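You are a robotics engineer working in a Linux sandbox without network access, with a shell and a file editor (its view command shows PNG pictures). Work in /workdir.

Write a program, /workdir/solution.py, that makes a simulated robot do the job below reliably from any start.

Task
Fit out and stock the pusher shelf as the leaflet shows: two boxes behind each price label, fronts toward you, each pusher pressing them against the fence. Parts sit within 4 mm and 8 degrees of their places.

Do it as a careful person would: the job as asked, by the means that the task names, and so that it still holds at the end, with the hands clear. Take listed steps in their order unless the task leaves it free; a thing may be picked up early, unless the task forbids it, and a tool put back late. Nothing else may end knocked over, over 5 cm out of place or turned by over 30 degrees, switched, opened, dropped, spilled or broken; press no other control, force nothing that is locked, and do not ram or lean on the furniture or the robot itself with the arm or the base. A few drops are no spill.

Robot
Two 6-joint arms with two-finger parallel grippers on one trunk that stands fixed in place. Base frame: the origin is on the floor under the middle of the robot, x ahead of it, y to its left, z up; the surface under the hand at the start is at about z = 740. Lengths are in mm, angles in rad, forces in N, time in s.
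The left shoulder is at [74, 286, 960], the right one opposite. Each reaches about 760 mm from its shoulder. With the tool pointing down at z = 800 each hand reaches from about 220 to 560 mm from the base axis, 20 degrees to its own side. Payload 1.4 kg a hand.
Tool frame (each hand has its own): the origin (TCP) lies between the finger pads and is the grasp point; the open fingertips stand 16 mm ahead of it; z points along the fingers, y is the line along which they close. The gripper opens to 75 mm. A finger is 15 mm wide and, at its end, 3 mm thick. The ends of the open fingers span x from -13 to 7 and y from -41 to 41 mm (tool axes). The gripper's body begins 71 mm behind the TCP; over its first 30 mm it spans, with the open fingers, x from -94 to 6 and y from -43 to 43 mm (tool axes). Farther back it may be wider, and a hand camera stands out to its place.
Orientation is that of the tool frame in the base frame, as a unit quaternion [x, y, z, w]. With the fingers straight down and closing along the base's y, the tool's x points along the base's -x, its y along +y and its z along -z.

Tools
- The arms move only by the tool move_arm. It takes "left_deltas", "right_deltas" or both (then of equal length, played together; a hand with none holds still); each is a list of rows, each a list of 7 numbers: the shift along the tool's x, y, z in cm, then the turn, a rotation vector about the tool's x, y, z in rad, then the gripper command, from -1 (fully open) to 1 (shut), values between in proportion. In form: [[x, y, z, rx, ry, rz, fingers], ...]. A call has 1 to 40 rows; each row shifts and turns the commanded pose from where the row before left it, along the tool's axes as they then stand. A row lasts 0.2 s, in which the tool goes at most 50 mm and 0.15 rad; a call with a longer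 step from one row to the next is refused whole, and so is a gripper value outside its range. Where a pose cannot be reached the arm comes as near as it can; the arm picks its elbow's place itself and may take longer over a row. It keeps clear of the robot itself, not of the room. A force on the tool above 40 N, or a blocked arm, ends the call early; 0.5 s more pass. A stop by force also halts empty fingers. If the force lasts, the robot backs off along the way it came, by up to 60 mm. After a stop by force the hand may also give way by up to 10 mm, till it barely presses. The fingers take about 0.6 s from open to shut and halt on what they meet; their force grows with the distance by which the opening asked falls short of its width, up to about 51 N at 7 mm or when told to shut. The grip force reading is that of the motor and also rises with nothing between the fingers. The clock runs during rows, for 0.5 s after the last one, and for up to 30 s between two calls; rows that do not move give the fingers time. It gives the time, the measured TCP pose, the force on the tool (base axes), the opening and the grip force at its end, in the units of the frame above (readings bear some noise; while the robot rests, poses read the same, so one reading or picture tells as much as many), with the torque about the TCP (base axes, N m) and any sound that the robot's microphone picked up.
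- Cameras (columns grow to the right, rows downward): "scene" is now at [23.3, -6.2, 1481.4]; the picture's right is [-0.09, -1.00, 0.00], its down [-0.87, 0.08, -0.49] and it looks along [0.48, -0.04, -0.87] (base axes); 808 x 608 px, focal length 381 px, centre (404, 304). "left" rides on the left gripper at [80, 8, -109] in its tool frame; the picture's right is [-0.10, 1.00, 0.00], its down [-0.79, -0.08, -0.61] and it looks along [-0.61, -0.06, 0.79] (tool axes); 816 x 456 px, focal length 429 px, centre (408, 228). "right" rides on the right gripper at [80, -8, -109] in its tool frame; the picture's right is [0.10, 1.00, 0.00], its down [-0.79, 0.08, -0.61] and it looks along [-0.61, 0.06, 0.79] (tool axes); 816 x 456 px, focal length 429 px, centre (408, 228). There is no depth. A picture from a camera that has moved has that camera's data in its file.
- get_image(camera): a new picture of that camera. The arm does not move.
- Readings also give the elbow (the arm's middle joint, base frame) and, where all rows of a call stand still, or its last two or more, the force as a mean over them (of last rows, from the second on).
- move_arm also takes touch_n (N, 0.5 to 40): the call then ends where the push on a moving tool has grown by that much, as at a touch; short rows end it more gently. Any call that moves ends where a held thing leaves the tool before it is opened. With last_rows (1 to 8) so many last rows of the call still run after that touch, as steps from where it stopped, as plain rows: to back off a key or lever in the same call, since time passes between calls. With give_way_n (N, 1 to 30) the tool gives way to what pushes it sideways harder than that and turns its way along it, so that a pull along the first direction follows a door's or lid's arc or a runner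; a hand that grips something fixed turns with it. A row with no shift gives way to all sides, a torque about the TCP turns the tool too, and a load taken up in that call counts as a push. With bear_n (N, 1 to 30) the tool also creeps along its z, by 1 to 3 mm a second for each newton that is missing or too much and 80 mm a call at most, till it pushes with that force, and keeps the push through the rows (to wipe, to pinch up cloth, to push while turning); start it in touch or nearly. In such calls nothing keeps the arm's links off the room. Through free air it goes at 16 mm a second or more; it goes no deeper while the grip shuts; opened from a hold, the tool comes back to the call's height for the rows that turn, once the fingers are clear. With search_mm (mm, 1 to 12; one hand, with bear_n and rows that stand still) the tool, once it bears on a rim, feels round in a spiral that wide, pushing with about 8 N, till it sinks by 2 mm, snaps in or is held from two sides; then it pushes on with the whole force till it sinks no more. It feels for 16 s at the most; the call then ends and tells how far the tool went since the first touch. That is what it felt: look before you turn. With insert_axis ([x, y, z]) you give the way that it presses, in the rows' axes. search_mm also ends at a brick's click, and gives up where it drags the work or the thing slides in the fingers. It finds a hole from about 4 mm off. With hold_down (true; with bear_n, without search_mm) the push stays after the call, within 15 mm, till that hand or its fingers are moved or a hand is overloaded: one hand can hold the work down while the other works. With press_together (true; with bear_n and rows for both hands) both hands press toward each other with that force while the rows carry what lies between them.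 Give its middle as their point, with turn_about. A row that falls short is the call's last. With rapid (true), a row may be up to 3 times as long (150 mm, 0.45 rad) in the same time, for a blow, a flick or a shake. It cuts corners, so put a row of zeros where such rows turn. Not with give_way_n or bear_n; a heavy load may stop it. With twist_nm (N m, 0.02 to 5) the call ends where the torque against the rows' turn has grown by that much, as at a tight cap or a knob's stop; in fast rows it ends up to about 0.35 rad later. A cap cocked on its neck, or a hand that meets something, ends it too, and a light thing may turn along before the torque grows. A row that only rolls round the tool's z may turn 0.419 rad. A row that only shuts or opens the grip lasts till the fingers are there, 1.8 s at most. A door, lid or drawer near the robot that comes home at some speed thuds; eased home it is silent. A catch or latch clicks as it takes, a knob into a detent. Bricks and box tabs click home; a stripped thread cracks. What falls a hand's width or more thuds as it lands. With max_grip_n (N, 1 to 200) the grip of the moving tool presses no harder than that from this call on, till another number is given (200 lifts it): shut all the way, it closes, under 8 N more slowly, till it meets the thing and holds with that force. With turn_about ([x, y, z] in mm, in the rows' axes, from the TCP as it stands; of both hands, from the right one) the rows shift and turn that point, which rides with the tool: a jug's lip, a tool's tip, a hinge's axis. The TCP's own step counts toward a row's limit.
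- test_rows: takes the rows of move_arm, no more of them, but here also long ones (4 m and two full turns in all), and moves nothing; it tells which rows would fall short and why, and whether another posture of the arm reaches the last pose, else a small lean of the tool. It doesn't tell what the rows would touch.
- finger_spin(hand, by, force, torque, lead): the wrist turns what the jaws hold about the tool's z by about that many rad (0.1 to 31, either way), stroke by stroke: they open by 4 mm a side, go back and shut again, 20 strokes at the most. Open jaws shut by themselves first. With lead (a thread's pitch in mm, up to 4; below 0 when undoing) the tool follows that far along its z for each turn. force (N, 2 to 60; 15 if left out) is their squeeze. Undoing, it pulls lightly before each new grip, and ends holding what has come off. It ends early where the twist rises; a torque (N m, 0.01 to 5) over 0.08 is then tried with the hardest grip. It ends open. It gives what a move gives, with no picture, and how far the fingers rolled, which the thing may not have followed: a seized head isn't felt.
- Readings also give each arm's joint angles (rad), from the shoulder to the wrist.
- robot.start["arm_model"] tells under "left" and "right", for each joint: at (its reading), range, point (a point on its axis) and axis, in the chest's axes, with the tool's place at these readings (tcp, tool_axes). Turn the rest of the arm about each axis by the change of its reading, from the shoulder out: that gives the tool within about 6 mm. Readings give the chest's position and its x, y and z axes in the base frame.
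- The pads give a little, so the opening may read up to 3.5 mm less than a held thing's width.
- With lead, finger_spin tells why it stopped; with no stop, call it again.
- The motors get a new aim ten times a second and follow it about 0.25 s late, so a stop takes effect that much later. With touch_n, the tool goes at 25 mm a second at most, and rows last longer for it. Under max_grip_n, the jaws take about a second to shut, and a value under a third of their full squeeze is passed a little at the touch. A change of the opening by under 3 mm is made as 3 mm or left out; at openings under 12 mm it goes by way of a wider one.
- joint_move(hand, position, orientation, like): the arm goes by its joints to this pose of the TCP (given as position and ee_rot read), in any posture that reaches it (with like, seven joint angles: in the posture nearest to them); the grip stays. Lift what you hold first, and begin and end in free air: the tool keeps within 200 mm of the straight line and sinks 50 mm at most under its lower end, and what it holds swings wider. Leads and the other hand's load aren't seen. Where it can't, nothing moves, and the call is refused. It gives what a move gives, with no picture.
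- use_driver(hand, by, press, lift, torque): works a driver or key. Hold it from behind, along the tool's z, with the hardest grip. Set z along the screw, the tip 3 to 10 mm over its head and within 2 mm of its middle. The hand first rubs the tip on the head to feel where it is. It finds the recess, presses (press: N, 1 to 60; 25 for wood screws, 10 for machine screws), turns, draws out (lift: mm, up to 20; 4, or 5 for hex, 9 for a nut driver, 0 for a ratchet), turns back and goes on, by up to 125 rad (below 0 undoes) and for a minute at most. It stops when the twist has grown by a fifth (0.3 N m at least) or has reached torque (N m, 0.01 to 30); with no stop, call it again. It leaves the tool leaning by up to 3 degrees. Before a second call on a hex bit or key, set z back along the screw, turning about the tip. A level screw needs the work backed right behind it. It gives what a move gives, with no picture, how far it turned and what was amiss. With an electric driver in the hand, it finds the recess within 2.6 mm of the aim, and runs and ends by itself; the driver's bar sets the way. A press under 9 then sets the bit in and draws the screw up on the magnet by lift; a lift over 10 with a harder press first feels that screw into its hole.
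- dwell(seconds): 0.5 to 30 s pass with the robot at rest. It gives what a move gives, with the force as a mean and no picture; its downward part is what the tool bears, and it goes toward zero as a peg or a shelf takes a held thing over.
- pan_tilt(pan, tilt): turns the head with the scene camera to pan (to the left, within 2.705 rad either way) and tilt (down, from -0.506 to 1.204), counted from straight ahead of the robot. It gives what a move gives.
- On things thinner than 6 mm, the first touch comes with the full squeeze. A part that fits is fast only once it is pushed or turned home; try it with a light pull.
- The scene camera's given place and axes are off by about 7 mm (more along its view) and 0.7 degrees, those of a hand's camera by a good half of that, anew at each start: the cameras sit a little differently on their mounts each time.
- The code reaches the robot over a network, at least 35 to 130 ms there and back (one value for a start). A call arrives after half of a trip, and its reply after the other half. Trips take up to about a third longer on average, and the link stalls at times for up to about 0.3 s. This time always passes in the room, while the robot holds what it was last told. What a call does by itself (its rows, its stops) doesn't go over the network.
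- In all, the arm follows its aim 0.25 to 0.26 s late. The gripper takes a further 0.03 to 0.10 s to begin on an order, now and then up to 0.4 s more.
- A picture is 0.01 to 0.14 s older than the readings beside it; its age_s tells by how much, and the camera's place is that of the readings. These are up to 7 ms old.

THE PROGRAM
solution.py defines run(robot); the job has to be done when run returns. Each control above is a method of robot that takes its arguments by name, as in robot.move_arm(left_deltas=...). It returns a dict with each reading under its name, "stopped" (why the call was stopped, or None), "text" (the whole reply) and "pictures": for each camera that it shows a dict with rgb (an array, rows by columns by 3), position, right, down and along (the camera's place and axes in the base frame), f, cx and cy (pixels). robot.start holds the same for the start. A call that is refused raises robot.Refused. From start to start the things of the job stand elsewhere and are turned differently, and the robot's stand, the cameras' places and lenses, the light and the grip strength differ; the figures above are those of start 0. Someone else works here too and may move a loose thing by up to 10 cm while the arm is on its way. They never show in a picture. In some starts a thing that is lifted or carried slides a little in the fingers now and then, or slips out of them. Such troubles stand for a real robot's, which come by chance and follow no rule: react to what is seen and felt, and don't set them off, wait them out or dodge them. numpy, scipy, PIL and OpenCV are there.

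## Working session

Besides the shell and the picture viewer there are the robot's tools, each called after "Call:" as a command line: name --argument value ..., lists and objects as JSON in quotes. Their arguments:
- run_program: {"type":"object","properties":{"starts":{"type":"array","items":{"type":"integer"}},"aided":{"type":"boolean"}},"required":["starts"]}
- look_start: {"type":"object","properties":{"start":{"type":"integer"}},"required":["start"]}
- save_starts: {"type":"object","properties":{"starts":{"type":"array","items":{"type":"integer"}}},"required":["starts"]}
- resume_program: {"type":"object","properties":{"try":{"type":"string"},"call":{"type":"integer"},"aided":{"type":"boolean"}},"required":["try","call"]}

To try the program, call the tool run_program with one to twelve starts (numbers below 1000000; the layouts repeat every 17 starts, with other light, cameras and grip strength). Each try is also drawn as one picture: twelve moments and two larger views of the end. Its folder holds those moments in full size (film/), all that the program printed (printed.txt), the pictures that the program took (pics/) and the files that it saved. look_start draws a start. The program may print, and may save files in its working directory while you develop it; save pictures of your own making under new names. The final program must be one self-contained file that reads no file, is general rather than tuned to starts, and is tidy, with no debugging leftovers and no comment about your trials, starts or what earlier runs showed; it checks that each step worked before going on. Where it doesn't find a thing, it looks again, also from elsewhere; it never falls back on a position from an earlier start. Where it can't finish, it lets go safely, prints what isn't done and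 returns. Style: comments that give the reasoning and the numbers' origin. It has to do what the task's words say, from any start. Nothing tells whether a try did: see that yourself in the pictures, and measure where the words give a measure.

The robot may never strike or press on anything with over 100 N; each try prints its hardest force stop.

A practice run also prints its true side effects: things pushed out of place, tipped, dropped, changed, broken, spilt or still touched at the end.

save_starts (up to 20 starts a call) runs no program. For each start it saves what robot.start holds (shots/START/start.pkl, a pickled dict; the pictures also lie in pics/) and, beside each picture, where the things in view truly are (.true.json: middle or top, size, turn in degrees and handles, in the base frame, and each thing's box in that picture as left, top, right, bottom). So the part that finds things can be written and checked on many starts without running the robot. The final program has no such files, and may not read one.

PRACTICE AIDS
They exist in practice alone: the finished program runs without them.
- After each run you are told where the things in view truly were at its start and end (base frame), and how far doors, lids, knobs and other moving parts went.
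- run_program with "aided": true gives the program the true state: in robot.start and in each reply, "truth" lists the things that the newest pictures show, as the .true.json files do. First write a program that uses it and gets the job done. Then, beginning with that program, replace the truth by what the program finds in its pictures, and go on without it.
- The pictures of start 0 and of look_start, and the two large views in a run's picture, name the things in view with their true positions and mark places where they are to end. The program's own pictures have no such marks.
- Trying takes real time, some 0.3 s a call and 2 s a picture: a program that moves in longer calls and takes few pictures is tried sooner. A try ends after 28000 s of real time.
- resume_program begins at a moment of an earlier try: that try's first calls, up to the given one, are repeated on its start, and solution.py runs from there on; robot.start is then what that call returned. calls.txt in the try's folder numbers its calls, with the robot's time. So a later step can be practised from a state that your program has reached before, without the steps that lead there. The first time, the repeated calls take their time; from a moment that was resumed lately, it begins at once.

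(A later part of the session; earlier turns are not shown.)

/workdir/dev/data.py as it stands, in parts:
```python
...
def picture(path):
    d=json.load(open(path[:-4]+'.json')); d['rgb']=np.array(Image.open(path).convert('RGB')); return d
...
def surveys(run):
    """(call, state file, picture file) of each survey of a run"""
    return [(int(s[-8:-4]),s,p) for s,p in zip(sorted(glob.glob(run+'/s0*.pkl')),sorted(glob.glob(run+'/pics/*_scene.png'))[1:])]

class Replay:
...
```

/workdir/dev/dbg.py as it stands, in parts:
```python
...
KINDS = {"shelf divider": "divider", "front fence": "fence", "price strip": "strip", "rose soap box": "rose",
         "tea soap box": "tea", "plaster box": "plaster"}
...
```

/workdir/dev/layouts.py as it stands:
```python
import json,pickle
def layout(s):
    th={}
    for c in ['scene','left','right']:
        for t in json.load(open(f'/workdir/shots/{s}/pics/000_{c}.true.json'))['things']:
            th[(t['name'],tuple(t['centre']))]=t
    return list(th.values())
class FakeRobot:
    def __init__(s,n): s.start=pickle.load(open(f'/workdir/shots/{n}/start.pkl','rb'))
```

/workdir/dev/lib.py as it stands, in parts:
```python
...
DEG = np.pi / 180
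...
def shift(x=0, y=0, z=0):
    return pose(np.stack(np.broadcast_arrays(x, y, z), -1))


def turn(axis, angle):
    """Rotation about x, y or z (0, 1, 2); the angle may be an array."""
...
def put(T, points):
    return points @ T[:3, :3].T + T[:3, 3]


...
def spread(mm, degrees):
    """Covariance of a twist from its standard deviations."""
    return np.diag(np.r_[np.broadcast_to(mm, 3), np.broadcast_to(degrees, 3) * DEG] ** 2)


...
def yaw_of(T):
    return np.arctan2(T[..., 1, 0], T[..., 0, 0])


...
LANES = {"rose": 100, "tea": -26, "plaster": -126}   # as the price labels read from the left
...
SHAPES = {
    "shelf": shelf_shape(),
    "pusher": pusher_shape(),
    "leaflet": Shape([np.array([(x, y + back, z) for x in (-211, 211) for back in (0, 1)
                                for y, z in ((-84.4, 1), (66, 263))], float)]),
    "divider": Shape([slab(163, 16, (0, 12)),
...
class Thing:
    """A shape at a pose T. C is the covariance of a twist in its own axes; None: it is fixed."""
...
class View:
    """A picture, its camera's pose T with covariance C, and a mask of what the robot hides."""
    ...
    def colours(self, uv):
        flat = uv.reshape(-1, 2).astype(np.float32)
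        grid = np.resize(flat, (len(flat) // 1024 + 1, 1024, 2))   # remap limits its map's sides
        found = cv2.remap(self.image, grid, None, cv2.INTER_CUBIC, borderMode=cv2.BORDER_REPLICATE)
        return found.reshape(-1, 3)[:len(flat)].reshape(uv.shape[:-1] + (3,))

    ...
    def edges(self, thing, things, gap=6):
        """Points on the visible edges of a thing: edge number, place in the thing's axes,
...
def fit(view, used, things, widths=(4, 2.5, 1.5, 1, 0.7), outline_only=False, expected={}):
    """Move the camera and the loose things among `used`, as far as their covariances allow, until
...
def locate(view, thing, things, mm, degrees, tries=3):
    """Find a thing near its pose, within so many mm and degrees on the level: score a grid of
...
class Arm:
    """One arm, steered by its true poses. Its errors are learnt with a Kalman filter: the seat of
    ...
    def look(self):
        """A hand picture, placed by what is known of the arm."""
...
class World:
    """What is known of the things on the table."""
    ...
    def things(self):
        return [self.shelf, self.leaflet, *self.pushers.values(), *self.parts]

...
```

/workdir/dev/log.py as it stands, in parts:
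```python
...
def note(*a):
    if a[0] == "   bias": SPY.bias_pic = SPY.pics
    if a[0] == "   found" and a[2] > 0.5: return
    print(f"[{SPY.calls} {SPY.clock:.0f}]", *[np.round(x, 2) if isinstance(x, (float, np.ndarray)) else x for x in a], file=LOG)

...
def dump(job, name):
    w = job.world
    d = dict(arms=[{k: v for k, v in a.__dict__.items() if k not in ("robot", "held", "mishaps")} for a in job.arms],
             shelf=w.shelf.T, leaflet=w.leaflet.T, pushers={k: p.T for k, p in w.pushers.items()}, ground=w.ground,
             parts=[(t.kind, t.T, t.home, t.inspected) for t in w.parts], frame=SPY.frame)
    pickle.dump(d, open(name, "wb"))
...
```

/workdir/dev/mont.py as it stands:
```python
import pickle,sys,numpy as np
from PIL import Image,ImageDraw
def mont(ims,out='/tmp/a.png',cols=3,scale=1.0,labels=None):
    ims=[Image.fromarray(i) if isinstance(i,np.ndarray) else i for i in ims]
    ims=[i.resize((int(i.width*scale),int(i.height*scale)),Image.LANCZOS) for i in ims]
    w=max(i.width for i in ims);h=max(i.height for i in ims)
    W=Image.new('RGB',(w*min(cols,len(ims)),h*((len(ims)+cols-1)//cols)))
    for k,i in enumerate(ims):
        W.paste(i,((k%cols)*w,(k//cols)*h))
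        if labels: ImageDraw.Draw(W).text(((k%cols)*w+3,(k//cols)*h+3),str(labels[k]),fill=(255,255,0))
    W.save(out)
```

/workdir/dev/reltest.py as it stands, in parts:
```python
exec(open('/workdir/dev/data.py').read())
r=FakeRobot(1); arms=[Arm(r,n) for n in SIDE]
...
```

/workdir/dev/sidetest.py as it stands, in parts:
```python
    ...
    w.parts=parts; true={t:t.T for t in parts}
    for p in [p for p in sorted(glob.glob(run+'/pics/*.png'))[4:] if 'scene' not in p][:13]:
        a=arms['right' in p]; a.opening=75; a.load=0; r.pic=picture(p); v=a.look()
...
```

View /tmp/a.png

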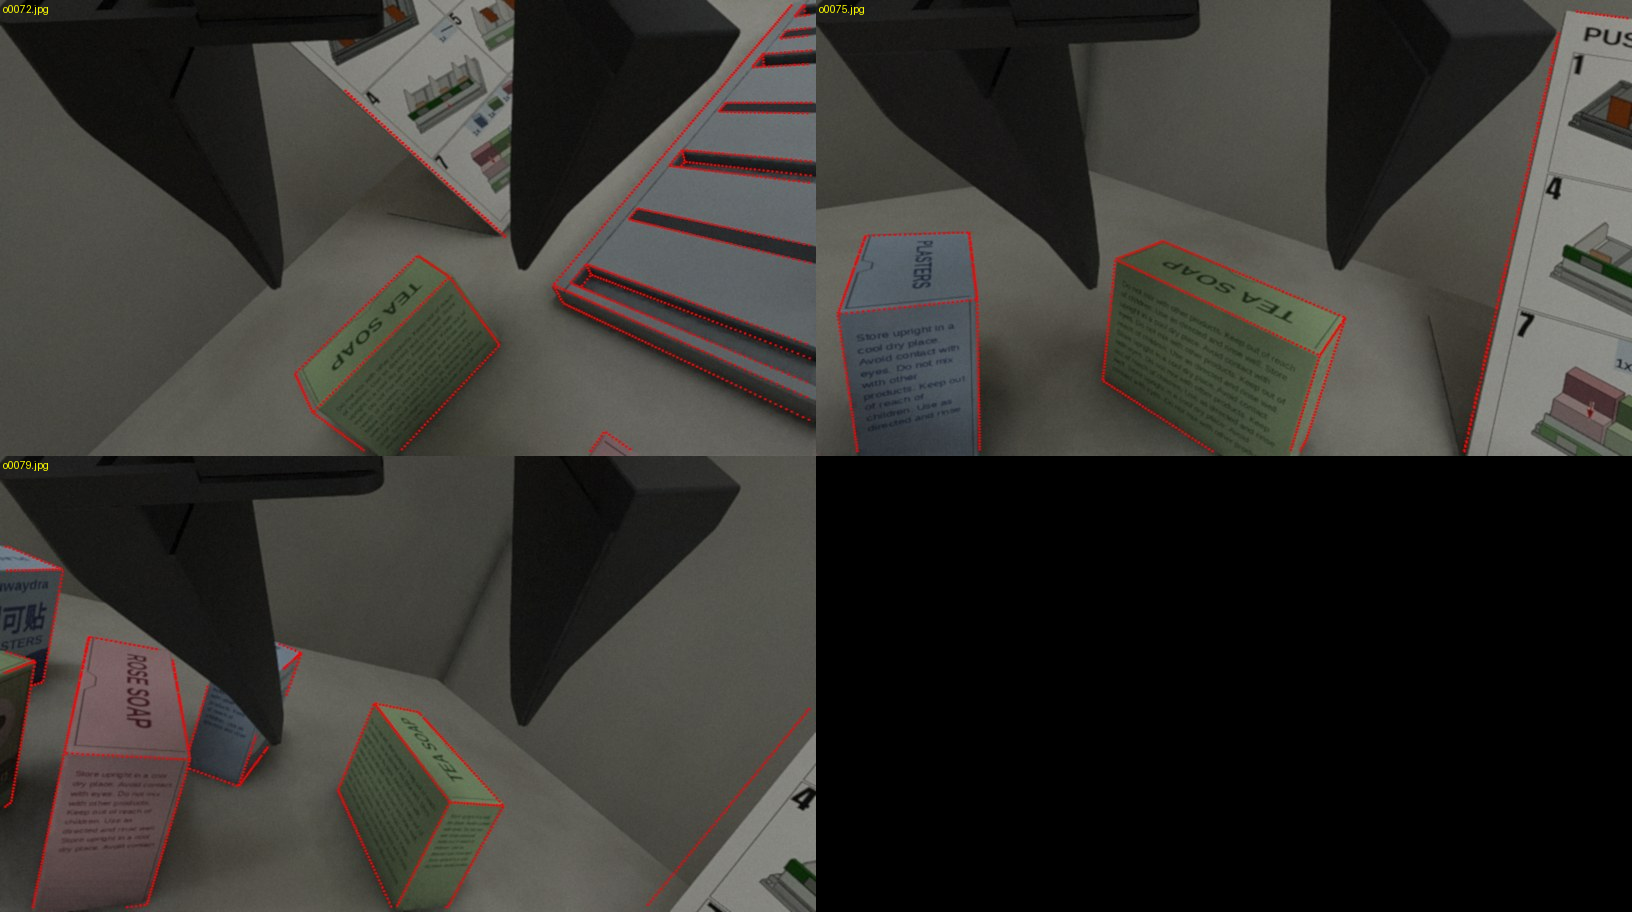

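```bash
cd /workdir; cat dev/build.sh; cat > dev/looks.py <<'E'
exec(open('/workdir/dev/data.py').read())
def records(run):
    """Logged looks of a run, each with its picture's path."""
    pics=sorted(glob.glob(run+'/pics/*.png'))[3:]; out=[]
    with open(run+'/looks.pkl','rb') as f:
        while True:
            try: r=pickle.load(f)
            except Exception: break
            r['path']=pics[r['pic']-1]; r['bias_path']=pics[r['bias_pic']-1]; r['run']=run; out.append(r)
    return out
def restore(r,after=False):
    n=int(r['run'].split('start')[1]); rep=Replay(n%17); rep.pic=picture(r['path'])
    arm=Arm(rep,r['arm']['name']); arm.__dict__.update(r['arm'])
    ts=[]
    for (kind,T,home,ins),A in zip(r['before'],r['after']):
        t=Thing(kind,A if after else T); t.home,t.inspected=home,ins; ts.append(t)
    w=World.__new__(World); w.shelf,w.leaflet=ts[:2]; w.pushers=dict(zip(LANES,ts[2:5])); w.parts=ts[5:]
    arm.held=ts[r['held']] if r['held'] else None
    return rep,arm,w,(ts[r['wanted']] if r['wanted'] else None)
def true_pose(r,thing):
    """Offset of the truth from a thing's pose, in its axes, and yaw error"""
    c=[t for t in r['truth'] or [] if KINDS.get(t['name'])==thing.kind]
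    if not c: return None
    T=r['frame']@thing.T; mid=put(T,(thing.shape.low+thing.shape.high)/2)
    t=min(c,key=lambda t:np.linalg.norm(np.array(t['centre'])-mid))
    yaw=t['yaw']+(90 if thing.kind=='divider' else 0)-yaw_of(T)/DEG
    return (np.array(t['centre'])-mid)@T[:3,:3],(yaw+90)%180-90,t['tilt']
E
dev/build.sh dev/log.py; cat > /tmp/t.py <<'E'
exec(open('/workdir/dev/looks.py').read())
for run in sorted(glob.glob('/workdir/runs/02[01]_*')):
    out=[]
    for cam in ('scene','left','right'):
        ps=sorted(glob.glob(run+f'/pics/*_{cam}.png'))[1:9]; b=[];n=[];s=[]
        for p in ps:
            v=View(picture(p)); im=v.image
            d=im[:,2:]-im[:,:-2]
            d=cv2.blur(d,(1,5))/2
            sl=np.sqrt((d**2).mean(2)); g=im.mean(2)[:,1:-1]
            b.append(np.percentile(g,75)); n.append(np.median(sl[g>np.median(g)])); s.append(np.percentile(sl,99.5)/b[-1])
        out.append(f'{cam} b{np.median(b):4.0f} n{np.median(n):.2f} s{np.median(s):.2f}')
    print(run[-11:],' | '.join(out))
E
OMP_NUM_THREADS=1 python3 /tmp/t.py
```

```text
#!/bin/bash
# usage: build.sh [extra files]  -> solution.py ; always refreshes dev/lib.py
cd /workdir
cat src/[a-z]_*.py > dev/lib.py
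if [ -n "$1" ]; then cat dev/lib.py dev/dbg.py "$@" > solution.py; else cp dev/lib.py solution.py; fi
python3 -m py_compile solution.py && rm -rf __pycache__
020_start34 scene b 130 n0.40 s0.24 | left b nan nnan snan | right b nan nnan snan
020_start35 scene b 129 n0.53 s0.22 | left b 115 n0.33 s0.22 | right b 122 n0.34 s0.15
020_start36 scene b 111 n0.51 s0.21 | left b 113 n0.64 s0.18 | right b 117 n0.76 s0.17
020_start37 scene b 105 n0.67 s0.20 | left b 102 n0.36 s0.19 | right b 110 n0.43 s0.17
020_start38 scene b  99 n0.33 s0.24 | left b 125 n0.72 s0.18 | right b 119 n0.39 s0.21
020_start39 scene b 130 n0.34 s0.20 | left b 125 n0.43 s0.17 | right b 120 n0.39 s0.16
020_start40 scene b 102 n0.28 s0.20 | left b 111 n0.50 s0.22 | right b 113 n0.32 s0.24
020_start41 scene b 103 n0.40 s0.22 | left b 104 n0.48 s0.18 | right b 117 n0.69 s0.24
021_start42 scene b 105 n0.55 s0.21 | left b  99 n0.56 s0.23 | right b 109 n0.67 s0.21
021_start43 scene b 120 n0.59 s0.20 | left b 120 n0.50 s0.20 | right b 124 n0.56 s0.20
021_start44 scene b 113 n0.32 s0.21 | left b 121 n0.36 s0.19 | right b 119 n0.36 s0.19
021_start45 scene b  98 n0.55 s0.18 | left b 137 n0.50 s0.21 | right b 128 n0.75 s0.18
021_start46 scene b 125 n0.34 s0.19 | left b 128 n0.67 s0.21 | right b 120 n0.41 s0.16
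021_start48 scene b 130 n0.56 s0.23 | left b 125 n0.51 s0.18 | right b 137 n0.67 s0.20
021_start50 scene b 109 n0.46 s0.22 | left b 107 n0.50 s0.18 | right b 118 n0.42 s0.20
021_start52 scene b 108 n0.71 s0.22 | left b 116 n0.67 s0.21 | right b 128 n0.52 s0.17
021_start56 scene b 104 n0.41 s0.22 | left b 122 n0.58 s0.20 | right b 114 n0.62 s0.16
021_start58 scene b 110 n0.42 s0.22 | left b 119 n0.49 s0.20 | right b 123 n0.42 s0.20
numpy/_core/fromnumeric.py:3860: RuntimeWarning: Mean of empty slice.
  return _methods._mean(a, axis=axis, dtype=dtype,
numpy/_core/_methods.py:144: RuntimeWarning: invalid value encountered in scalar divide
  ret = ret.dtype.type(ret / rcount)
```

```bash
cd /workdir; cat > /tmp/t.py <<'E'
exec(open('/workdir/dev/looks.py').read())
import sys
rng=np.random.default_rng(0)
def profile_data(view,thing,things):
    edge,X,uv,n,outline=view.edges(thing,things)
    if len(X)<30: return None
    reach=6; k=np.arange(-reach-1.5,reach+1.6,0.5); line=uv[:,None]+k[:,None]*n[:,None]; beside=(n[:,::-1]*[1,-1])[:,None]
    return (sum(view.colours(line+a*beside) for a in (-3,-1.5,0,1.5,3))/5).astype(np.float32),edge,outline
data=[]
for run in sorted(glob.glob('/workdir/runs/021_*'))[int(sys.argv[1])::2]:
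    if run[-2:] in ('42','56'): continue
    R=[r for r in records(run) if r['wanted'] and not r['before'][r['wanted']][2]]
    for r in R[:60]:
        rep,arm,w,t=restore(r,True); view=arm.look(); view.T,view.C=r['T'],spread(0.5,0.1)
        tp=true_pose(r,t)
        if tp and np.abs(tp[0]).max()<5 and abs(tp[1])<2 and tp[2]<2:
            T0=t.T; locate(view,t,w.things,6,2)
            d=profile_data(view,t,w.things)
            if d: data.append((True,t.kind,run[-2:],r['call'],*d))
            a=rng.uniform(0,6.28); t.T=shift(*(rng.uniform(35,90)*np.array([np.cos(a),np.sin(a)])))@T0@turn(2,rng.normal()*0.2)
            locate(view,t,w.things,25,10); tp=true_pose(r,t)
            if np.abs(tp[0]).max()>10:
                d=profile_data(view,t,w.things)
                if d: data.append((False,t.kind,run[-2:],r['call'],*d))
pickle.dump(data,open(f'/tmp/prof{sys.argv[1]}.pkl','wb')); print(len(data))
E
export OMP_NUM_THREADS=1; time (python3 /tmp/t.py 0 & python3 /tmp/t.py 1; wait)
cat > /tmp/u.py <<'E'
import pickle,numpy as np
data=pickle.load(open('/tmp/prof0.pkl','rb'))+pickle.load(open('/tmp/prof1.pkl','rb'))
k=np.arange(-7.5,7.6,0.5)
def score(p,mode):
    if mode[0]=='sqrt': p=np.sqrt(np.maximum(p,1))*2*np.sqrt(120)
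    if mode[0]=='log': p=np.log(p.clip(0)+25)*145
    d=p[:,2:]-p[:,:-2]
    if mode[1]>0: m=d.mean(2,keepdims=True); d=m+(d-m)*mode[1]
    s=np.sqrt((d**2).mean(2)); a,b,c=s[:,:-2],s[:,1:-1],s[:,2:]
    peak=(b>a)&(b>=c)&(b>mode[3]); off=k[2:-2]+0.25*peak*(a-c)/np.minimum(a-2*b+c,-1e-6)
    st=peak*b/(b+mode[2]+mode[4]*s[:,8:-8].max(1,keepdims=True))
    return (st*np.exp(-0.5*(off/0.7)**2)).max(1).mean()
for mode in [('lin',0,5,1.5,0),('sqrt',0,5,1.5,0),('log',0,5,1.5,0),('sqrt',0,3,1.5,0),('sqrt',0,3,2,0),('log',0,3,2,0),('sqrt',2,5,2,0),('sqrt',2,3,2,0),('sqrt',3,5,2.5,0),('log',2,5,2.5,0),('sqrt',0,2,2,0.2),('sqrt',2,2,2,0.2),('sqrt',2,1,2.5,0.4)]:
    out=[]
    for kinds in (('rose','tea','plaster'),('divider',),('fence','strip')):
        T=np.array([score(d[4],mode) for d in data if d[0] and d[1] in kinds]); F=np.array([score(d[4],mode) for d in data if not d[0] and d[1] in kinds])
        out.append(f'T {np.percentile(T,[0,5,50]).round(2)} F {np.percentile(F,[50,95,100]).round(2)}')
    print(mode,' | '.join(out))
E
python3 /tmp/u.py
```

```text
310
469
('lin', 0, 5, 1.5, 0) T [0.01 0.04 0.43] F [0.2  0.39 0.51] | T [0.   0.05 0.37] F [0.17 0.52 0.64] | T [0.03 0.06 0.53] F [0.19 0.57 0.61]
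('sqrt', 0, 5, 1.5, 0) T [0.01 0.06 0.45] F [0.22 0.4  0.56] | T [0.   0.06 0.37] F [0.17 0.52 0.62] | T [0.06 0.07 0.48] F [0.2  0.6  0.64]
('log', 0, 5, 1.5, 0) T [0.02 0.07 0.46] F [0.23 0.41 0.58] | T [0.   0.07 0.37] F [0.18 0.52 0.61] | T [0.06 0.09 0.47] F [0.21 0.6  0.65]
('sqrt', 0, 3, 1.5, 0) T [0.02 0.07 0.52] F [0.25 0.45 0.64] | T [0.   0.08 0.43] F [0.21 0.59 0.68] | T [0.07 0.09 0.53] F [0.24 0.65 0.7 ]
('sqrt', 0, 3, 2, 0) T [0.01 0.05 0.52] F [0.24 0.44 0.63] | T [0.   0.06 0.42] F [0.2  0.58 0.68] | T [0.06 0.08 0.53] F [0.23 0.65 0.7 ]
('log', 0, 3, 2, 0) T [0.02 0.06 0.51] F [0.25 0.45 0.65] | T [0.   0.07 0.42] F [0.2  0.58 0.66] | T [0.07 0.09 0.52] F [0.24 0.65 0.71]
('sqrt', 2, 5, 2, 0) T [0.01 0.04 0.46] F [0.21 0.4  0.59] | T [0.   0.05 0.37] F [0.17 0.52 0.62] | T [0.05 0.07 0.48] F [0.2  0.6  0.64]
('sqrt', 2, 3, 2, 0) T [0.01 0.06 0.53] F [0.24 0.44 0.66] | T [0.   0.06 0.43] F [0.2  0.58 0.68] | T [0.06 0.08 0.52] F [0.24 0.66 0.7 ]
('sqrt', 3, 5, 2.5, 0) T [0.01 0.04 0.48] F [0.2  0.39 0.61] | T [0.   0.05 0.37] F [0.17 0.52 0.62] | T [0.05 0.06 0.48] F [0.19 0.6  0.64]
('log', 2, 5, 2.5, 0) T [0.01 0.04 0.47] F [0.21 0.39 0.61] | T [0.   0.05 0.37] F [0.17 0.52 0.6 ] | T [0.06 0.07 0.47] F [0.2  0.6  0.66]
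('sqrt', 0, 2, 2, 0.2) T [0.01 0.05 0.46] F [0.22 0.38 0.58] | T [0.   0.06 0.41] F [0.18 0.53 0.6 ] | T [0.05 0.07 0.47] F [0.21 0.57 0.61]
('sqrt', 2, 2, 2, 0.2) T [0.01 0.05 0.47] F [0.22 0.39 0.6 ] | T [0.   0.06 0.42] F [0.18 0.53 0.61] | T [0.05 0.08 0.47] F [0.21 0.57 0.62]
('sqrt', 2, 1, 2.5, 0.4) T [0.02 0.04 0.43] F [0.19 0.35 0.55] | T [0.   0.05 0.4 ] F [0.16 0.47 0.54] | T [0.04 0.06 0.43] F [0.18 0.51 0.56]
real	1m52.158s
user	2m36.964s
sys	0m7.827s
```

```bash
cd /workdir; ls runs/021_start43/pics | head -14 | tr '\n' ' '; ls runs/021_start43/pics/*.png | wc -l; grep -c get_image runs/021_start43/calls.txt; cat > /tmp/t.py <<'E'
exec(open('/workdir/dev/looks.py').read())
R=records('/workdir/runs/021_start43')
for r in R[::9]:
    rep,arm,w,t=restore(r,True); view=arm.look(); print(r['call'],r['pic'],r['path'][-16:],r['arm']['name'],np.abs(view.q-arm.q).max().round(3))
E
python3 /tmp/t.py
```

```text
000_left.json 000_left.png 000_right.json 000_right.png 000_scene.json 000_scene.png 007_scene.json 007_scene.png 012_left.json 012_left.png 013_left.json 013_left.png 017_left.json 017_left.png 154
151
11 3 ics/013_left.png left 0.003
48 13 cs/061_right.png right 0.004
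81 23 cs/100_right.png right 0.003
132 34 ics/158_left.png left 0.016
218 47 cs/251_right.png right 0.001
308 61 cs/346_right.png right 0.005
430 74 cs/473_right.png right 0.005
523 89 ics/567_left.png left 0.004
590 100 ics/635_left.png left 0.006
681 114 ics/728_left.png left 0.007
770 128 ics/817_left.png left 0.003
852 141 ics/899_left.png left 0.009
```

```bash
cd /workdir; cat > /tmp/t.py <<'E'
exec(open('/workdir/dev/looks.py').read())
import sys
rng=np.random.default_rng(0)
def profile_data(view,thing,things,cam):
    view.T,view.C=cam; thing.C=spread((4,4,0),(0,0,2)); fit(view,[t for t in [things[0],thing]],things,(2.5,1.5,1,0.7,0.7))
    edge,X,uv,n,outline=view.edges(thing,things); view.T,view.C=cam
    if len(X)<30: return None
    reach=6; k=np.arange(-reach-1.5,reach+1.6,0.5); line=uv[:,None]+k[:,None]*n[:,None]; beside=(n[:,::-1]*[1,-1])[:,None]
    return (sum(view.colours(line+a*beside) for a in (-3,-1.5,0,1.5,3))/5).astype(np.float32),edge,outline
data=[]
for run in sorted(glob.glob('/workdir/runs/021_*'))[int(sys.argv[1])::2]:
    if run[-2:] in ('42','56'): continue
    R=[r for r in records(run) if r['wanted'] and not r['before'][r['wanted']][2]]
    for r in R[:60]:
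        rep,arm,w,t=restore(r,True); view=arm.look(); view.T=r['T']; cam=view.T,view.C
        tp=true_pose(r,t)
        if tp and np.abs(tp[0]).max()<5 and abs(tp[1])<2 and tp[2]<2:
            T0=t.T; locate(view,t,w.things,6,2)
            d=profile_data(view,t,w.things,cam)
            if d: data.append((True,t.kind,run[-2:],r['call'],*d))
            a=rng.uniform(0,6.28); t.T=shift(*(rng.uniform(35,90)*np.array([np.cos(a),np.sin(a)])))@T0@turn(2,rng.normal()*0.2)
            locate(view,t,w.things,25,10); d=profile_data(view,t,w.things,cam); tp=true_pose(r,t)
            if np.abs(tp[0]).max()>10 and d: data.append((False,t.kind,run[-2:],r['call'],*d,tp[0]))
pickle.dump(data,open(f'/tmp/prof{sys.argv[1]}.pkl','wb')); print(len(data))
E
export OMP_NUM_THREADS=1; (python3 /tmp/t.py 0 & python3 /tmp/t.py 1; wait); python3 /tmp/u.py
```

```text
308
468
('lin', 0, 5, 1.5, 0) T [0.01 0.04 0.49] F [0.21 0.4  0.54] | T [0.   0.05 0.38] F [0.17 0.5  0.69] | T [0.04 0.06 0.57] F [0.19 0.58 0.7 ]
('sqrt', 0, 5, 1.5, 0) T [0.02 0.06 0.5 ] F [0.23 0.41 0.53] | T [0.   0.06 0.4 ] F [0.18 0.49 0.67] | T [0.06 0.08 0.56] F [0.2  0.63 0.71]
('log', 0, 5, 1.5, 0) T [0.02 0.08 0.51] F [0.24 0.42 0.55] | T [0.   0.07 0.41] F [0.18 0.49 0.65] | T [0.06 0.09 0.55] F [0.21 0.64 0.72]
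('sqrt', 0, 3, 1.5, 0) T [0.02 0.08 0.57] F [0.26 0.46 0.6 ] | T [0.   0.08 0.46] F [0.21 0.56 0.73] | T [0.07 0.1  0.63] F [0.25 0.68 0.78]
('sqrt', 0, 3, 2, 0) T [0.02 0.06 0.57] F [0.24 0.45 0.6 ] | T [0.   0.06 0.45] F [0.2  0.55 0.73] | T [0.06 0.07 0.63] F [0.23 0.68 0.78]
('log', 0, 3, 2, 0) T [0.02 0.07 0.58] F [0.26 0.46 0.62] | T [0.   0.07 0.46] F [0.2  0.55 0.71] | T [0.07 0.09 0.62] F [0.24 0.69 0.78]
('sqrt', 2, 5, 2, 0) T [0.01 0.05 0.5 ] F [0.22 0.41 0.56] | T [0.   0.05 0.4 ] F [0.18 0.5  0.67] | T [0.05 0.07 0.56] F [0.2  0.63 0.72]
('sqrt', 2, 3, 2, 0) T [0.02 0.06 0.58] F [0.25 0.46 0.63] | T [0.   0.07 0.45] F [0.2  0.57 0.73] | T [0.06 0.08 0.63] F [0.24 0.68 0.79]
('sqrt', 3, 5, 2.5, 0) T [0.01 0.04 0.52] F [0.21 0.41 0.59] | T [0.   0.05 0.39] F [0.17 0.5  0.66] | T [0.04 0.06 0.57] F [0.19 0.62 0.72]
('log', 2, 5, 2.5, 0) T [0.01 0.05 0.52] F [0.22 0.41 0.58] | T [0.   0.05 0.4 ] F [0.17 0.48 0.64] | T [0.06 0.07 0.55] F [0.2  0.64 0.72]
('sqrt', 0, 2, 2, 0.2) T [0.02 0.06 0.51] F [0.22 0.4  0.55] | T [0.   0.06 0.42] F [0.18 0.5  0.65] | T [0.06 0.07 0.57] F [0.21 0.6  0.69]
('sqrt', 2, 2, 2, 0.2) T [0.02 0.06 0.52] F [0.23 0.4  0.58] | T [0.   0.06 0.43] F [0.19 0.51 0.65] | T [0.06 0.08 0.58] F [0.22 0.59 0.69]
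('sqrt', 2, 1, 2.5, 0.4) T [0.02 0.04 0.47] F [0.2  0.35 0.53] | T [0.   0.05 0.4 ] F [0.16 0.46 0.58] | T [0.05 0.06 0.51] F [0.18 0.52 0.61]
```

```bash
cd /workdir; sed -i "s|pics=sorted(glob.glob(run+'/pics/\*.png'))\[3:\]|pics=sorted(glob.glob(run+'/pics/*.png'),key=lambda p:int(p.split('/')[-1].split('_')[0]))[3:]|" dev/looks.py; sed -i "s|sorted(glob.glob(run+'/pics/\*_scene.png'))\[1:\]|sorted(glob.glob(run+'/pics/*_scene.png'),key=lambda p:int(p.split('/')[-1].split('_')[0]))[1:]|; s|glob.glob(run+'/s0\*.pkl')|glob.glob(run+'/s[0-9]*.pkl')|" dev/data.py; export OMP_NUM_THREADS=1; (python3 /tmp/t.py 0 & python3 /tmp/t.py 1; wait); python3 /tmp/u.py
```

```text
306
463
('lin', 0, 5, 1.5, 0) T [0.31 0.33 0.58] F [0.22 0.42 0.54] | T [0.33 0.44 0.63] F [0.21 0.61 0.75] | T [0.43 0.52 0.69] F [0.29 0.69 0.77]
('sqrt', 0, 5, 1.5, 0) T [0.35 0.37 0.59] F [0.24 0.42 0.53] | T [0.31 0.44 0.63] F [0.21 0.62 0.76] | T [0.38 0.5  0.71] F [0.31 0.7  0.77]
('log', 0, 5, 1.5, 0) T [0.37 0.39 0.59] F [0.25 0.43 0.55] | T [0.3  0.43 0.63] F [0.21 0.61 0.76] | T [0.39 0.49 0.71] F [0.32 0.7  0.77]
('sqrt', 0, 3, 1.5, 0) T [0.42 0.45 0.66] F [0.29 0.47 0.6 ] | T [0.4  0.51 0.7 ] F [0.27 0.67 0.81] | T [0.43 0.56 0.76] F [0.34 0.76 0.82]
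('sqrt', 0, 3, 2, 0) T [0.42 0.44 0.66] F [0.28 0.46 0.6 ] | T [0.37 0.5  0.7 ] F [0.25 0.66 0.81] | T [0.43 0.56 0.76] F [0.34 0.76 0.82]
('log', 0, 3, 2, 0) T [0.44 0.46 0.65] F [0.28 0.47 0.62] | T [0.35 0.49 0.7 ] F [0.25 0.65 0.81] | T [0.43 0.53 0.76] F [0.34 0.76 0.83]
('sqrt', 2, 5, 2, 0) T [0.37 0.4  0.61] F [0.24 0.41 0.56] | T [0.31 0.44 0.63] F [0.21 0.61 0.76] | T [0.43 0.49 0.71] F [0.31 0.69 0.77]
('sqrt', 2, 3, 2, 0) T [0.45 0.48 0.66] F [0.28 0.46 0.63] | T [0.4  0.51 0.7 ] F [0.25 0.66 0.81] | T [0.47 0.53 0.76] F [0.34 0.74 0.82]
('sqrt', 3, 5, 2.5, 0) T [0.38 0.43 0.61] F [0.23 0.42 0.59] | T [0.32 0.44 0.64] F [0.19 0.61 0.76] | T [0.4  0.49 0.68] F [0.29 0.7  0.77]
('log', 2, 5, 2.5, 0) T [0.39 0.42 0.6 ] F [0.24 0.41 0.58] | T [0.26 0.43 0.63] F [0.19 0.61 0.76] | T [0.43 0.46 0.7 ] F [0.31 0.68 0.77]
('sqrt', 0, 2, 2, 0.2) T [0.41 0.42 0.58] F [0.25 0.4  0.55] | T [0.38 0.46 0.62] F [0.22 0.58 0.7 ] | T [0.38 0.5  0.66] F [0.3  0.66 0.72]
('sqrt', 2, 2, 2, 0.2) T [0.42 0.44 0.59] F [0.25 0.41 0.58] | T [0.41 0.47 0.62] F [0.23 0.59 0.7 ] | T [0.41 0.48 0.65] F [0.3  0.64 0.72]
('sqrt', 2, 1, 2.5, 0.4) T [0.39 0.41 0.52] F [0.22 0.36 0.53] | T [0.39 0.43 0.56] F [0.19 0.52 0.62] | T [0.37 0.44 0.57] F [0.27 0.57 0.63]
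```

```bash
cd /workdir; cat > /tmp/u.py <<'E'
exec(open('/workdir/dev/data.py').read())
data=pickle.load(open('/tmp/prof0.pkl','rb'))+pickle.load(open('/tmp/prof1.pkl','rb'))
k=np.arange(-7.5,7.6,0.5)
def pts(p,mode):
    if mode[0]=='sqrt': p=np.sqrt(np.maximum(p,1))*2*np.sqrt(120)
    d=p[:,2:]-p[:,:-2]
    if mode[1]>0: m=d.mean(2,keepdims=True); d=m+(d-m)*mode[1]
    s=np.sqrt((d**2).mean(2)); a,b,c=s[:,:-2],s[:,1:-1],s[:,2:]
    peak=(b>a)&(b>=c)&(b>mode[3]); off=k[2:-2]+0.25*peak*(a-c)/np.minimum(a-2*b+c,-1e-6)
    st=peak*b/(b+mode[2])
    return (st*np.exp(-0.5*(off/0.7)**2)).max(1)
def score(d,mode,how):
    m=pts(d[4],mode); sh=SHAPES[d[1]]; e=d[5]
    dirs=np.abs(np.diff(sh.corners[sh.edges],axis=1)[:,0]); long=(dirs[:,0]>0.9*np.linalg.norm(dirs,axis=1))[e]
    if how=='mean': return m.mean()
    if how=='sqrtw': w=1/np.sqrt(np.bincount(e)[e]+3); return m@w/w.sum()
    a,b=[(m[g].sum()+3*m.mean())/(g.sum()+3) for g in (long,~long)]
    if how=='min': return min(a,b)
    if how=='geo': return np.sqrt(a*b)
    if how=='outline':
        g=d[6]; return min(a,b,(m[g].sum()+3*m.mean())/(g.sum()+3))
for mode in [('lin',0,5,1.5),('sqrt',2.5,5,2)]:
  for how in ('mean','sqrtw','min','geo'):
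    out=[]
    for kinds in (('rose','tea','plaster'),('divider',),('fence','strip')):
        T=np.array([score(d,mode,how) for d in data if d[0] and d[1] in kinds]); F=np.array([score(d,mode,how) for d in data if not d[0] and d[1] in kinds])
        out.append(f'T {np.percentile(T,[0,5,50]).round(2)} F {np.percentile(F,[50,90,97,100]).round(2)}')
    print(mode[0],how,' | '.join(out))
mode=('sqrt',2.5,5,2)
for d in data:
    s=score(d,mode,'min')
    if (not d[0] and s>0.38) or (d[0] and s<0.33): 
        sh=SHAPES[d[1]]; dirs=np.abs(np.diff(sh.corners[sh.edges],axis=1)[:,0]); long=(dirs[:,0]>0.9*np.linalg.norm(dirs,axis=1))[d[5]]
        print(d[:4],round(s,2),long.sum(),(~long).sum(),d[7].round(0) if not d[0] else '')
E
python3 /tmp/u.py
```

```text
lin mean T [0.31 0.33 0.58] F [0.22 0.37 0.44 0.54] | T [0.33 0.44 0.63] F [0.21 0.55 0.64 0.75] | T [0.43 0.52 0.69] F [0.29 0.62 0.7  0.77]
lin sqrtw T [0.3  0.32 0.58] F [0.21 0.34 0.4  0.51] | T [0.31 0.45 0.63] F [0.21 0.51 0.6  0.72] | T [0.42 0.5  0.69] F [0.29 0.57 0.68 0.74]
lin min T [0.23 0.26 0.53] F [0.13 0.24 0.31 0.42] | T [0.28 0.35 0.57] F [0.12 0.27 0.35 0.55] | T [0.31 0.41 0.66] F [0.16 0.4  0.45 0.47]
lin geo T [0.29 0.32 0.57] F [0.19 0.32 0.37 0.47] | T [0.31 0.43 0.61] F [0.19 0.41 0.47 0.64] | T [0.39 0.47 0.68] F [0.26 0.44 0.57 0.6 ]
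sqrt mean T [0.38 0.42 0.61] F [0.24 0.39 0.46 0.58] | T [0.33 0.44 0.64] F [0.21 0.55 0.65 0.76] | T [0.43 0.49 0.7 ] F [0.3  0.62 0.73 0.77]
sqrt sqrtw T [0.37 0.41 0.6 ] F [0.23 0.37 0.42 0.55] | T [0.31 0.45 0.63] F [0.22 0.51 0.61 0.73] | T [0.43 0.49 0.7 ] F [0.29 0.59 0.69 0.74]
sqrt min T [0.26 0.33 0.55] F [0.14 0.26 0.32 0.42] | T [0.23 0.35 0.57] F [0.11 0.26 0.36 0.54] | T [0.33 0.39 0.65] F [0.18 0.4  0.47 0.5 ]
sqrt geo T [0.35 0.41 0.59] F [0.21 0.33 0.38 0.47] | T [0.3  0.42 0.61] F [0.18 0.4  0.45 0.63] | T [0.41 0.48 0.69] F [0.26 0.47 0.55 0.59]
(True, 'divider', '44', 102) 0.25 73 20 
(True, 'divider', '46', 91) 0.32 220 64 
(False, 'fence', '46', 314) 0.47 201 0 [ 35. -66.   0.]
(False, 'rose', '46', 584) 0.42 58 36 [30. 43.  0.]
(True, 'rose', '50', 63) 0.31 85 77 
(True, 'tea', '50', 72) 0.26 83 55 
(True, 'tea', '50', 75) 0.32 99 99 
(True, 'tea', '50', 115) 0.28 85 59 
(True, 'tea', '50', 127) 0.31 84 58 
(True, 'tea', '50', 141) 0.32 85 58 
(True, 'tea', '50', 154) 0.3 84 57 
(True, 'tea', '50', 259) 0.28 85 58 
(True, 'tea', '50', 273) 0.3 84 56 
(True, 'tea', '50', 305) 0.27 83 54 
(False, 'divider', '43', 253) 0.43 80 14 [21. 32. 10.]
(False, 'fence', '43', 291) 0.47 159 2 [ -7. -69.   0.]
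(False, 'strip', '43', 445) 0.49 120 0 [-53. -60.   1.]
(False, 'divider', '45', 85) 0.54 41 0 [50. -0.  0.]
(False, 'divider', '45', 143) 0.51 194 20 [35. -1.  0.]
(False, 'fence', '45', 343) 0.39 277 3 [75. -0.  0.]
(False, 'fence', '52', 394) 0.45 238 0 [ -2. -66.   1.]
(False, 'fence', '52', 397) 0.41 203 0 [ 44. -85.   0.]
(False, 'strip', '52', 431) 0.5 136 3 [-25.   0.   0.]
(True, 'tea', '58', 65) 0.33 82 89 
(True, 'divider', '58', 155) 0.31 165 16 
(True, 'divider', '58', 253) 0.23 95 21 
(False, 'fence', '58', 552) 0.45 324 6 [38.  0.  0.]
```

```bash
cd /workdir; cat > /tmp/t.py <<'E'
exec(open('/workdir/dev/looks.py').read())
ims=[];seen=collections.Counter()
for r in records('/workdir/runs/021_start44'):
    if r['held']:
        kind=r['before'][r['held']][0]
        if kind in('rose','tea') or seen[kind]>=1: continue
        seen[kind]+=1
        for p in (r['bias_path'],r['path']):
            a=np.array(Image.open(p).convert('RGB'))[:,230:600].astype(float); ims.append((255*(a/255)**0.7).astype(np.uint8))
mont(ims,cols=4)
E
python3 /tmp/t.py; cat src/b_shapes.py | sed -n 45,129p
```

```text
            enter[(enter > leave) | (enter < 0)] = np.inf
            depth[near] = enter.min(1)
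            face[near] = np.where(self.owner == enter.argmin(1)[:, None], inward, -np.inf).argmax(1)
        return depth, face


# The kit's measures come from fitting these shapes to close pictures from all sides.
# Shelf axes: x away from the robot, y to the left, the origin on the table.
FLOOR, DECK = 10.0, 22.0                        # heights of the slots' floor and of the lanes
POCKET_X, POCKET_YS = 74, (163, 37, -89, -163)
FENCE_X, RIB_X = -19.2, -41.15
FENCE_FACE = FENCE_X + 1.8                      # where the boxes' fronts end up
LANES = {"rose": 100, "tea": -26, "plaster": -126}   # as the price labels read from the left
PRINTED = ("strip", *LANES)                     # the things that have a front
PUSHER_X, PUSHER_LOCK = -7.65, 134.5            # its plate at rest, and its way to the lock


def shelf_shape():
    wide, high = (-179.2, 179.2), (FLOOR, DECK)
    solids = [block((-48, 166.7), wide, (0, FLOOR)),
              block((RIB_X - 1, RIB_X + 1), (-160, 160), (FLOOR, 26.8))]
    solids += [block(x, wide, high) for x in ((-31.2, -26.4), (-12, -9.1), (156.7, 166.7))]
    solids += [block((-26.4, -12), (170.6 * s, 179.2 * s), high) for s in (-1, 1)]
    rims = [wide[1]] + [y + 9.4 * s for y in POCKET_YS for s in (1, -1)] + [wide[0]]
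    solids += [block((-9.1, 156.7), rims[k:k + 2], high) for k in range(0, 10, 2)]
    tracks = [block((-7, 153.7), (y - 5.9, y + 5.9), (DECK - 1, DECK + 0.05)) for y in LANES.values()]
    return Shape(solids + tracks, [0] * len(solids) + [1] * 3)


def pusher_shape():
    angles = (np.arange(8) + 0.5) * np.pi / 4
    spring = across(np.c_[15.45 + 12.1 * np.cos(angles), 39.5 + 12.1 * np.sin(angles)], (-10, 10))
    return Shape([block((-2.35, 2.35), (-21.4, 21.4), (23, 93.7)),
                  block((2.35, 31.35), (-15.9, 15.9), (23, 26.8)), spring], [0, 0, 1])


def slab(length, thickness, z):
    return block((-length / 2, length / 2), (-thickness / 2, thickness / 2), z)


# Loose things stand on z = 0 with their length along x; a printed front faces their -y.
SHAPES = {
    "shelf": shelf_shape(),
    "pusher": pusher_shape(),
    "leaflet": Shape([np.array([(x, y + back, z) for x in (-211, 211) for back in (0, 1)
                                for y, z in ((-84.4, 1), (66, 263))], float)]),
    "divider": Shape([slab(163, 16, (0, 12)),
                      across([(-80, 12), (80, 12), (80, 50), (66, 66), (-66, 66), (-80, 50)],
                             (-1.45, 1.45))]),
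    "fence": Shape([slab(340, 12, (0, 12)), slab(340, 3.6, (12, 46))]),
    "strip": Shape([slab(328, 10.8, (0, 30))]),
    "rose": Shape([slab(118, 42, (0, 82))]),
    "tea": Shape([slab(118, 42, (0, 82))]),
    "plaster": Shape([slab(66, 40, (0, 90))]),
}

# Sections of a finger from the tip up: z, x range, y range outward from the pad's tip.
FINGER = [(14.8, (-5.6, 6.5), (0, 2.8)), (-12.1, (-29.3, 6.6), (0.8, 7.5)),
          (-48, (-52, 6.8), (1.9, 22.3)), (-63, (-92, 6.8), (2.3, 22.5))]


def finger_solids(opening):
    solids = []
    for s in (-1, 1):
        rings = [block(x, s * (opening / 2 + np.array(y)), [z]) for z, x, y in FINGER]
        solids += [np.vstack(rings[k:k + 2]) for k in range(3)]
    return solids


def hand_solids(opening):
    """Fingers, their slides, the gripper's body, its motor and the camera on its stick."""
    half = opening / 2 + 23
    return finger_solids(opening) + [
        block((-94, 7), (-half, half), (-72, -54)), block((-94, 6), (-43, 43), (-101, -71)),
        block((-78, -10), (-34, 34), (-170, -101)), block((-10, 75), (-14, 14), (-128, -112)),
        block((68, 108), (-24, 24), (-140, -98))]


class Thing:
    """A shape at a pose T. C is the covariance of a twist in its own axes; None: it is fixed."""

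    def __init__(self, kind, T, C=None, shape=None):
        self.kind, self.T, self.C, self.shape = kind, T, C, shape or SHAPES[kind]
        self.home = None                        # the step that has put it in its place
        self.inspected = False                  # whether a hand's camera has confirmed place and front
```

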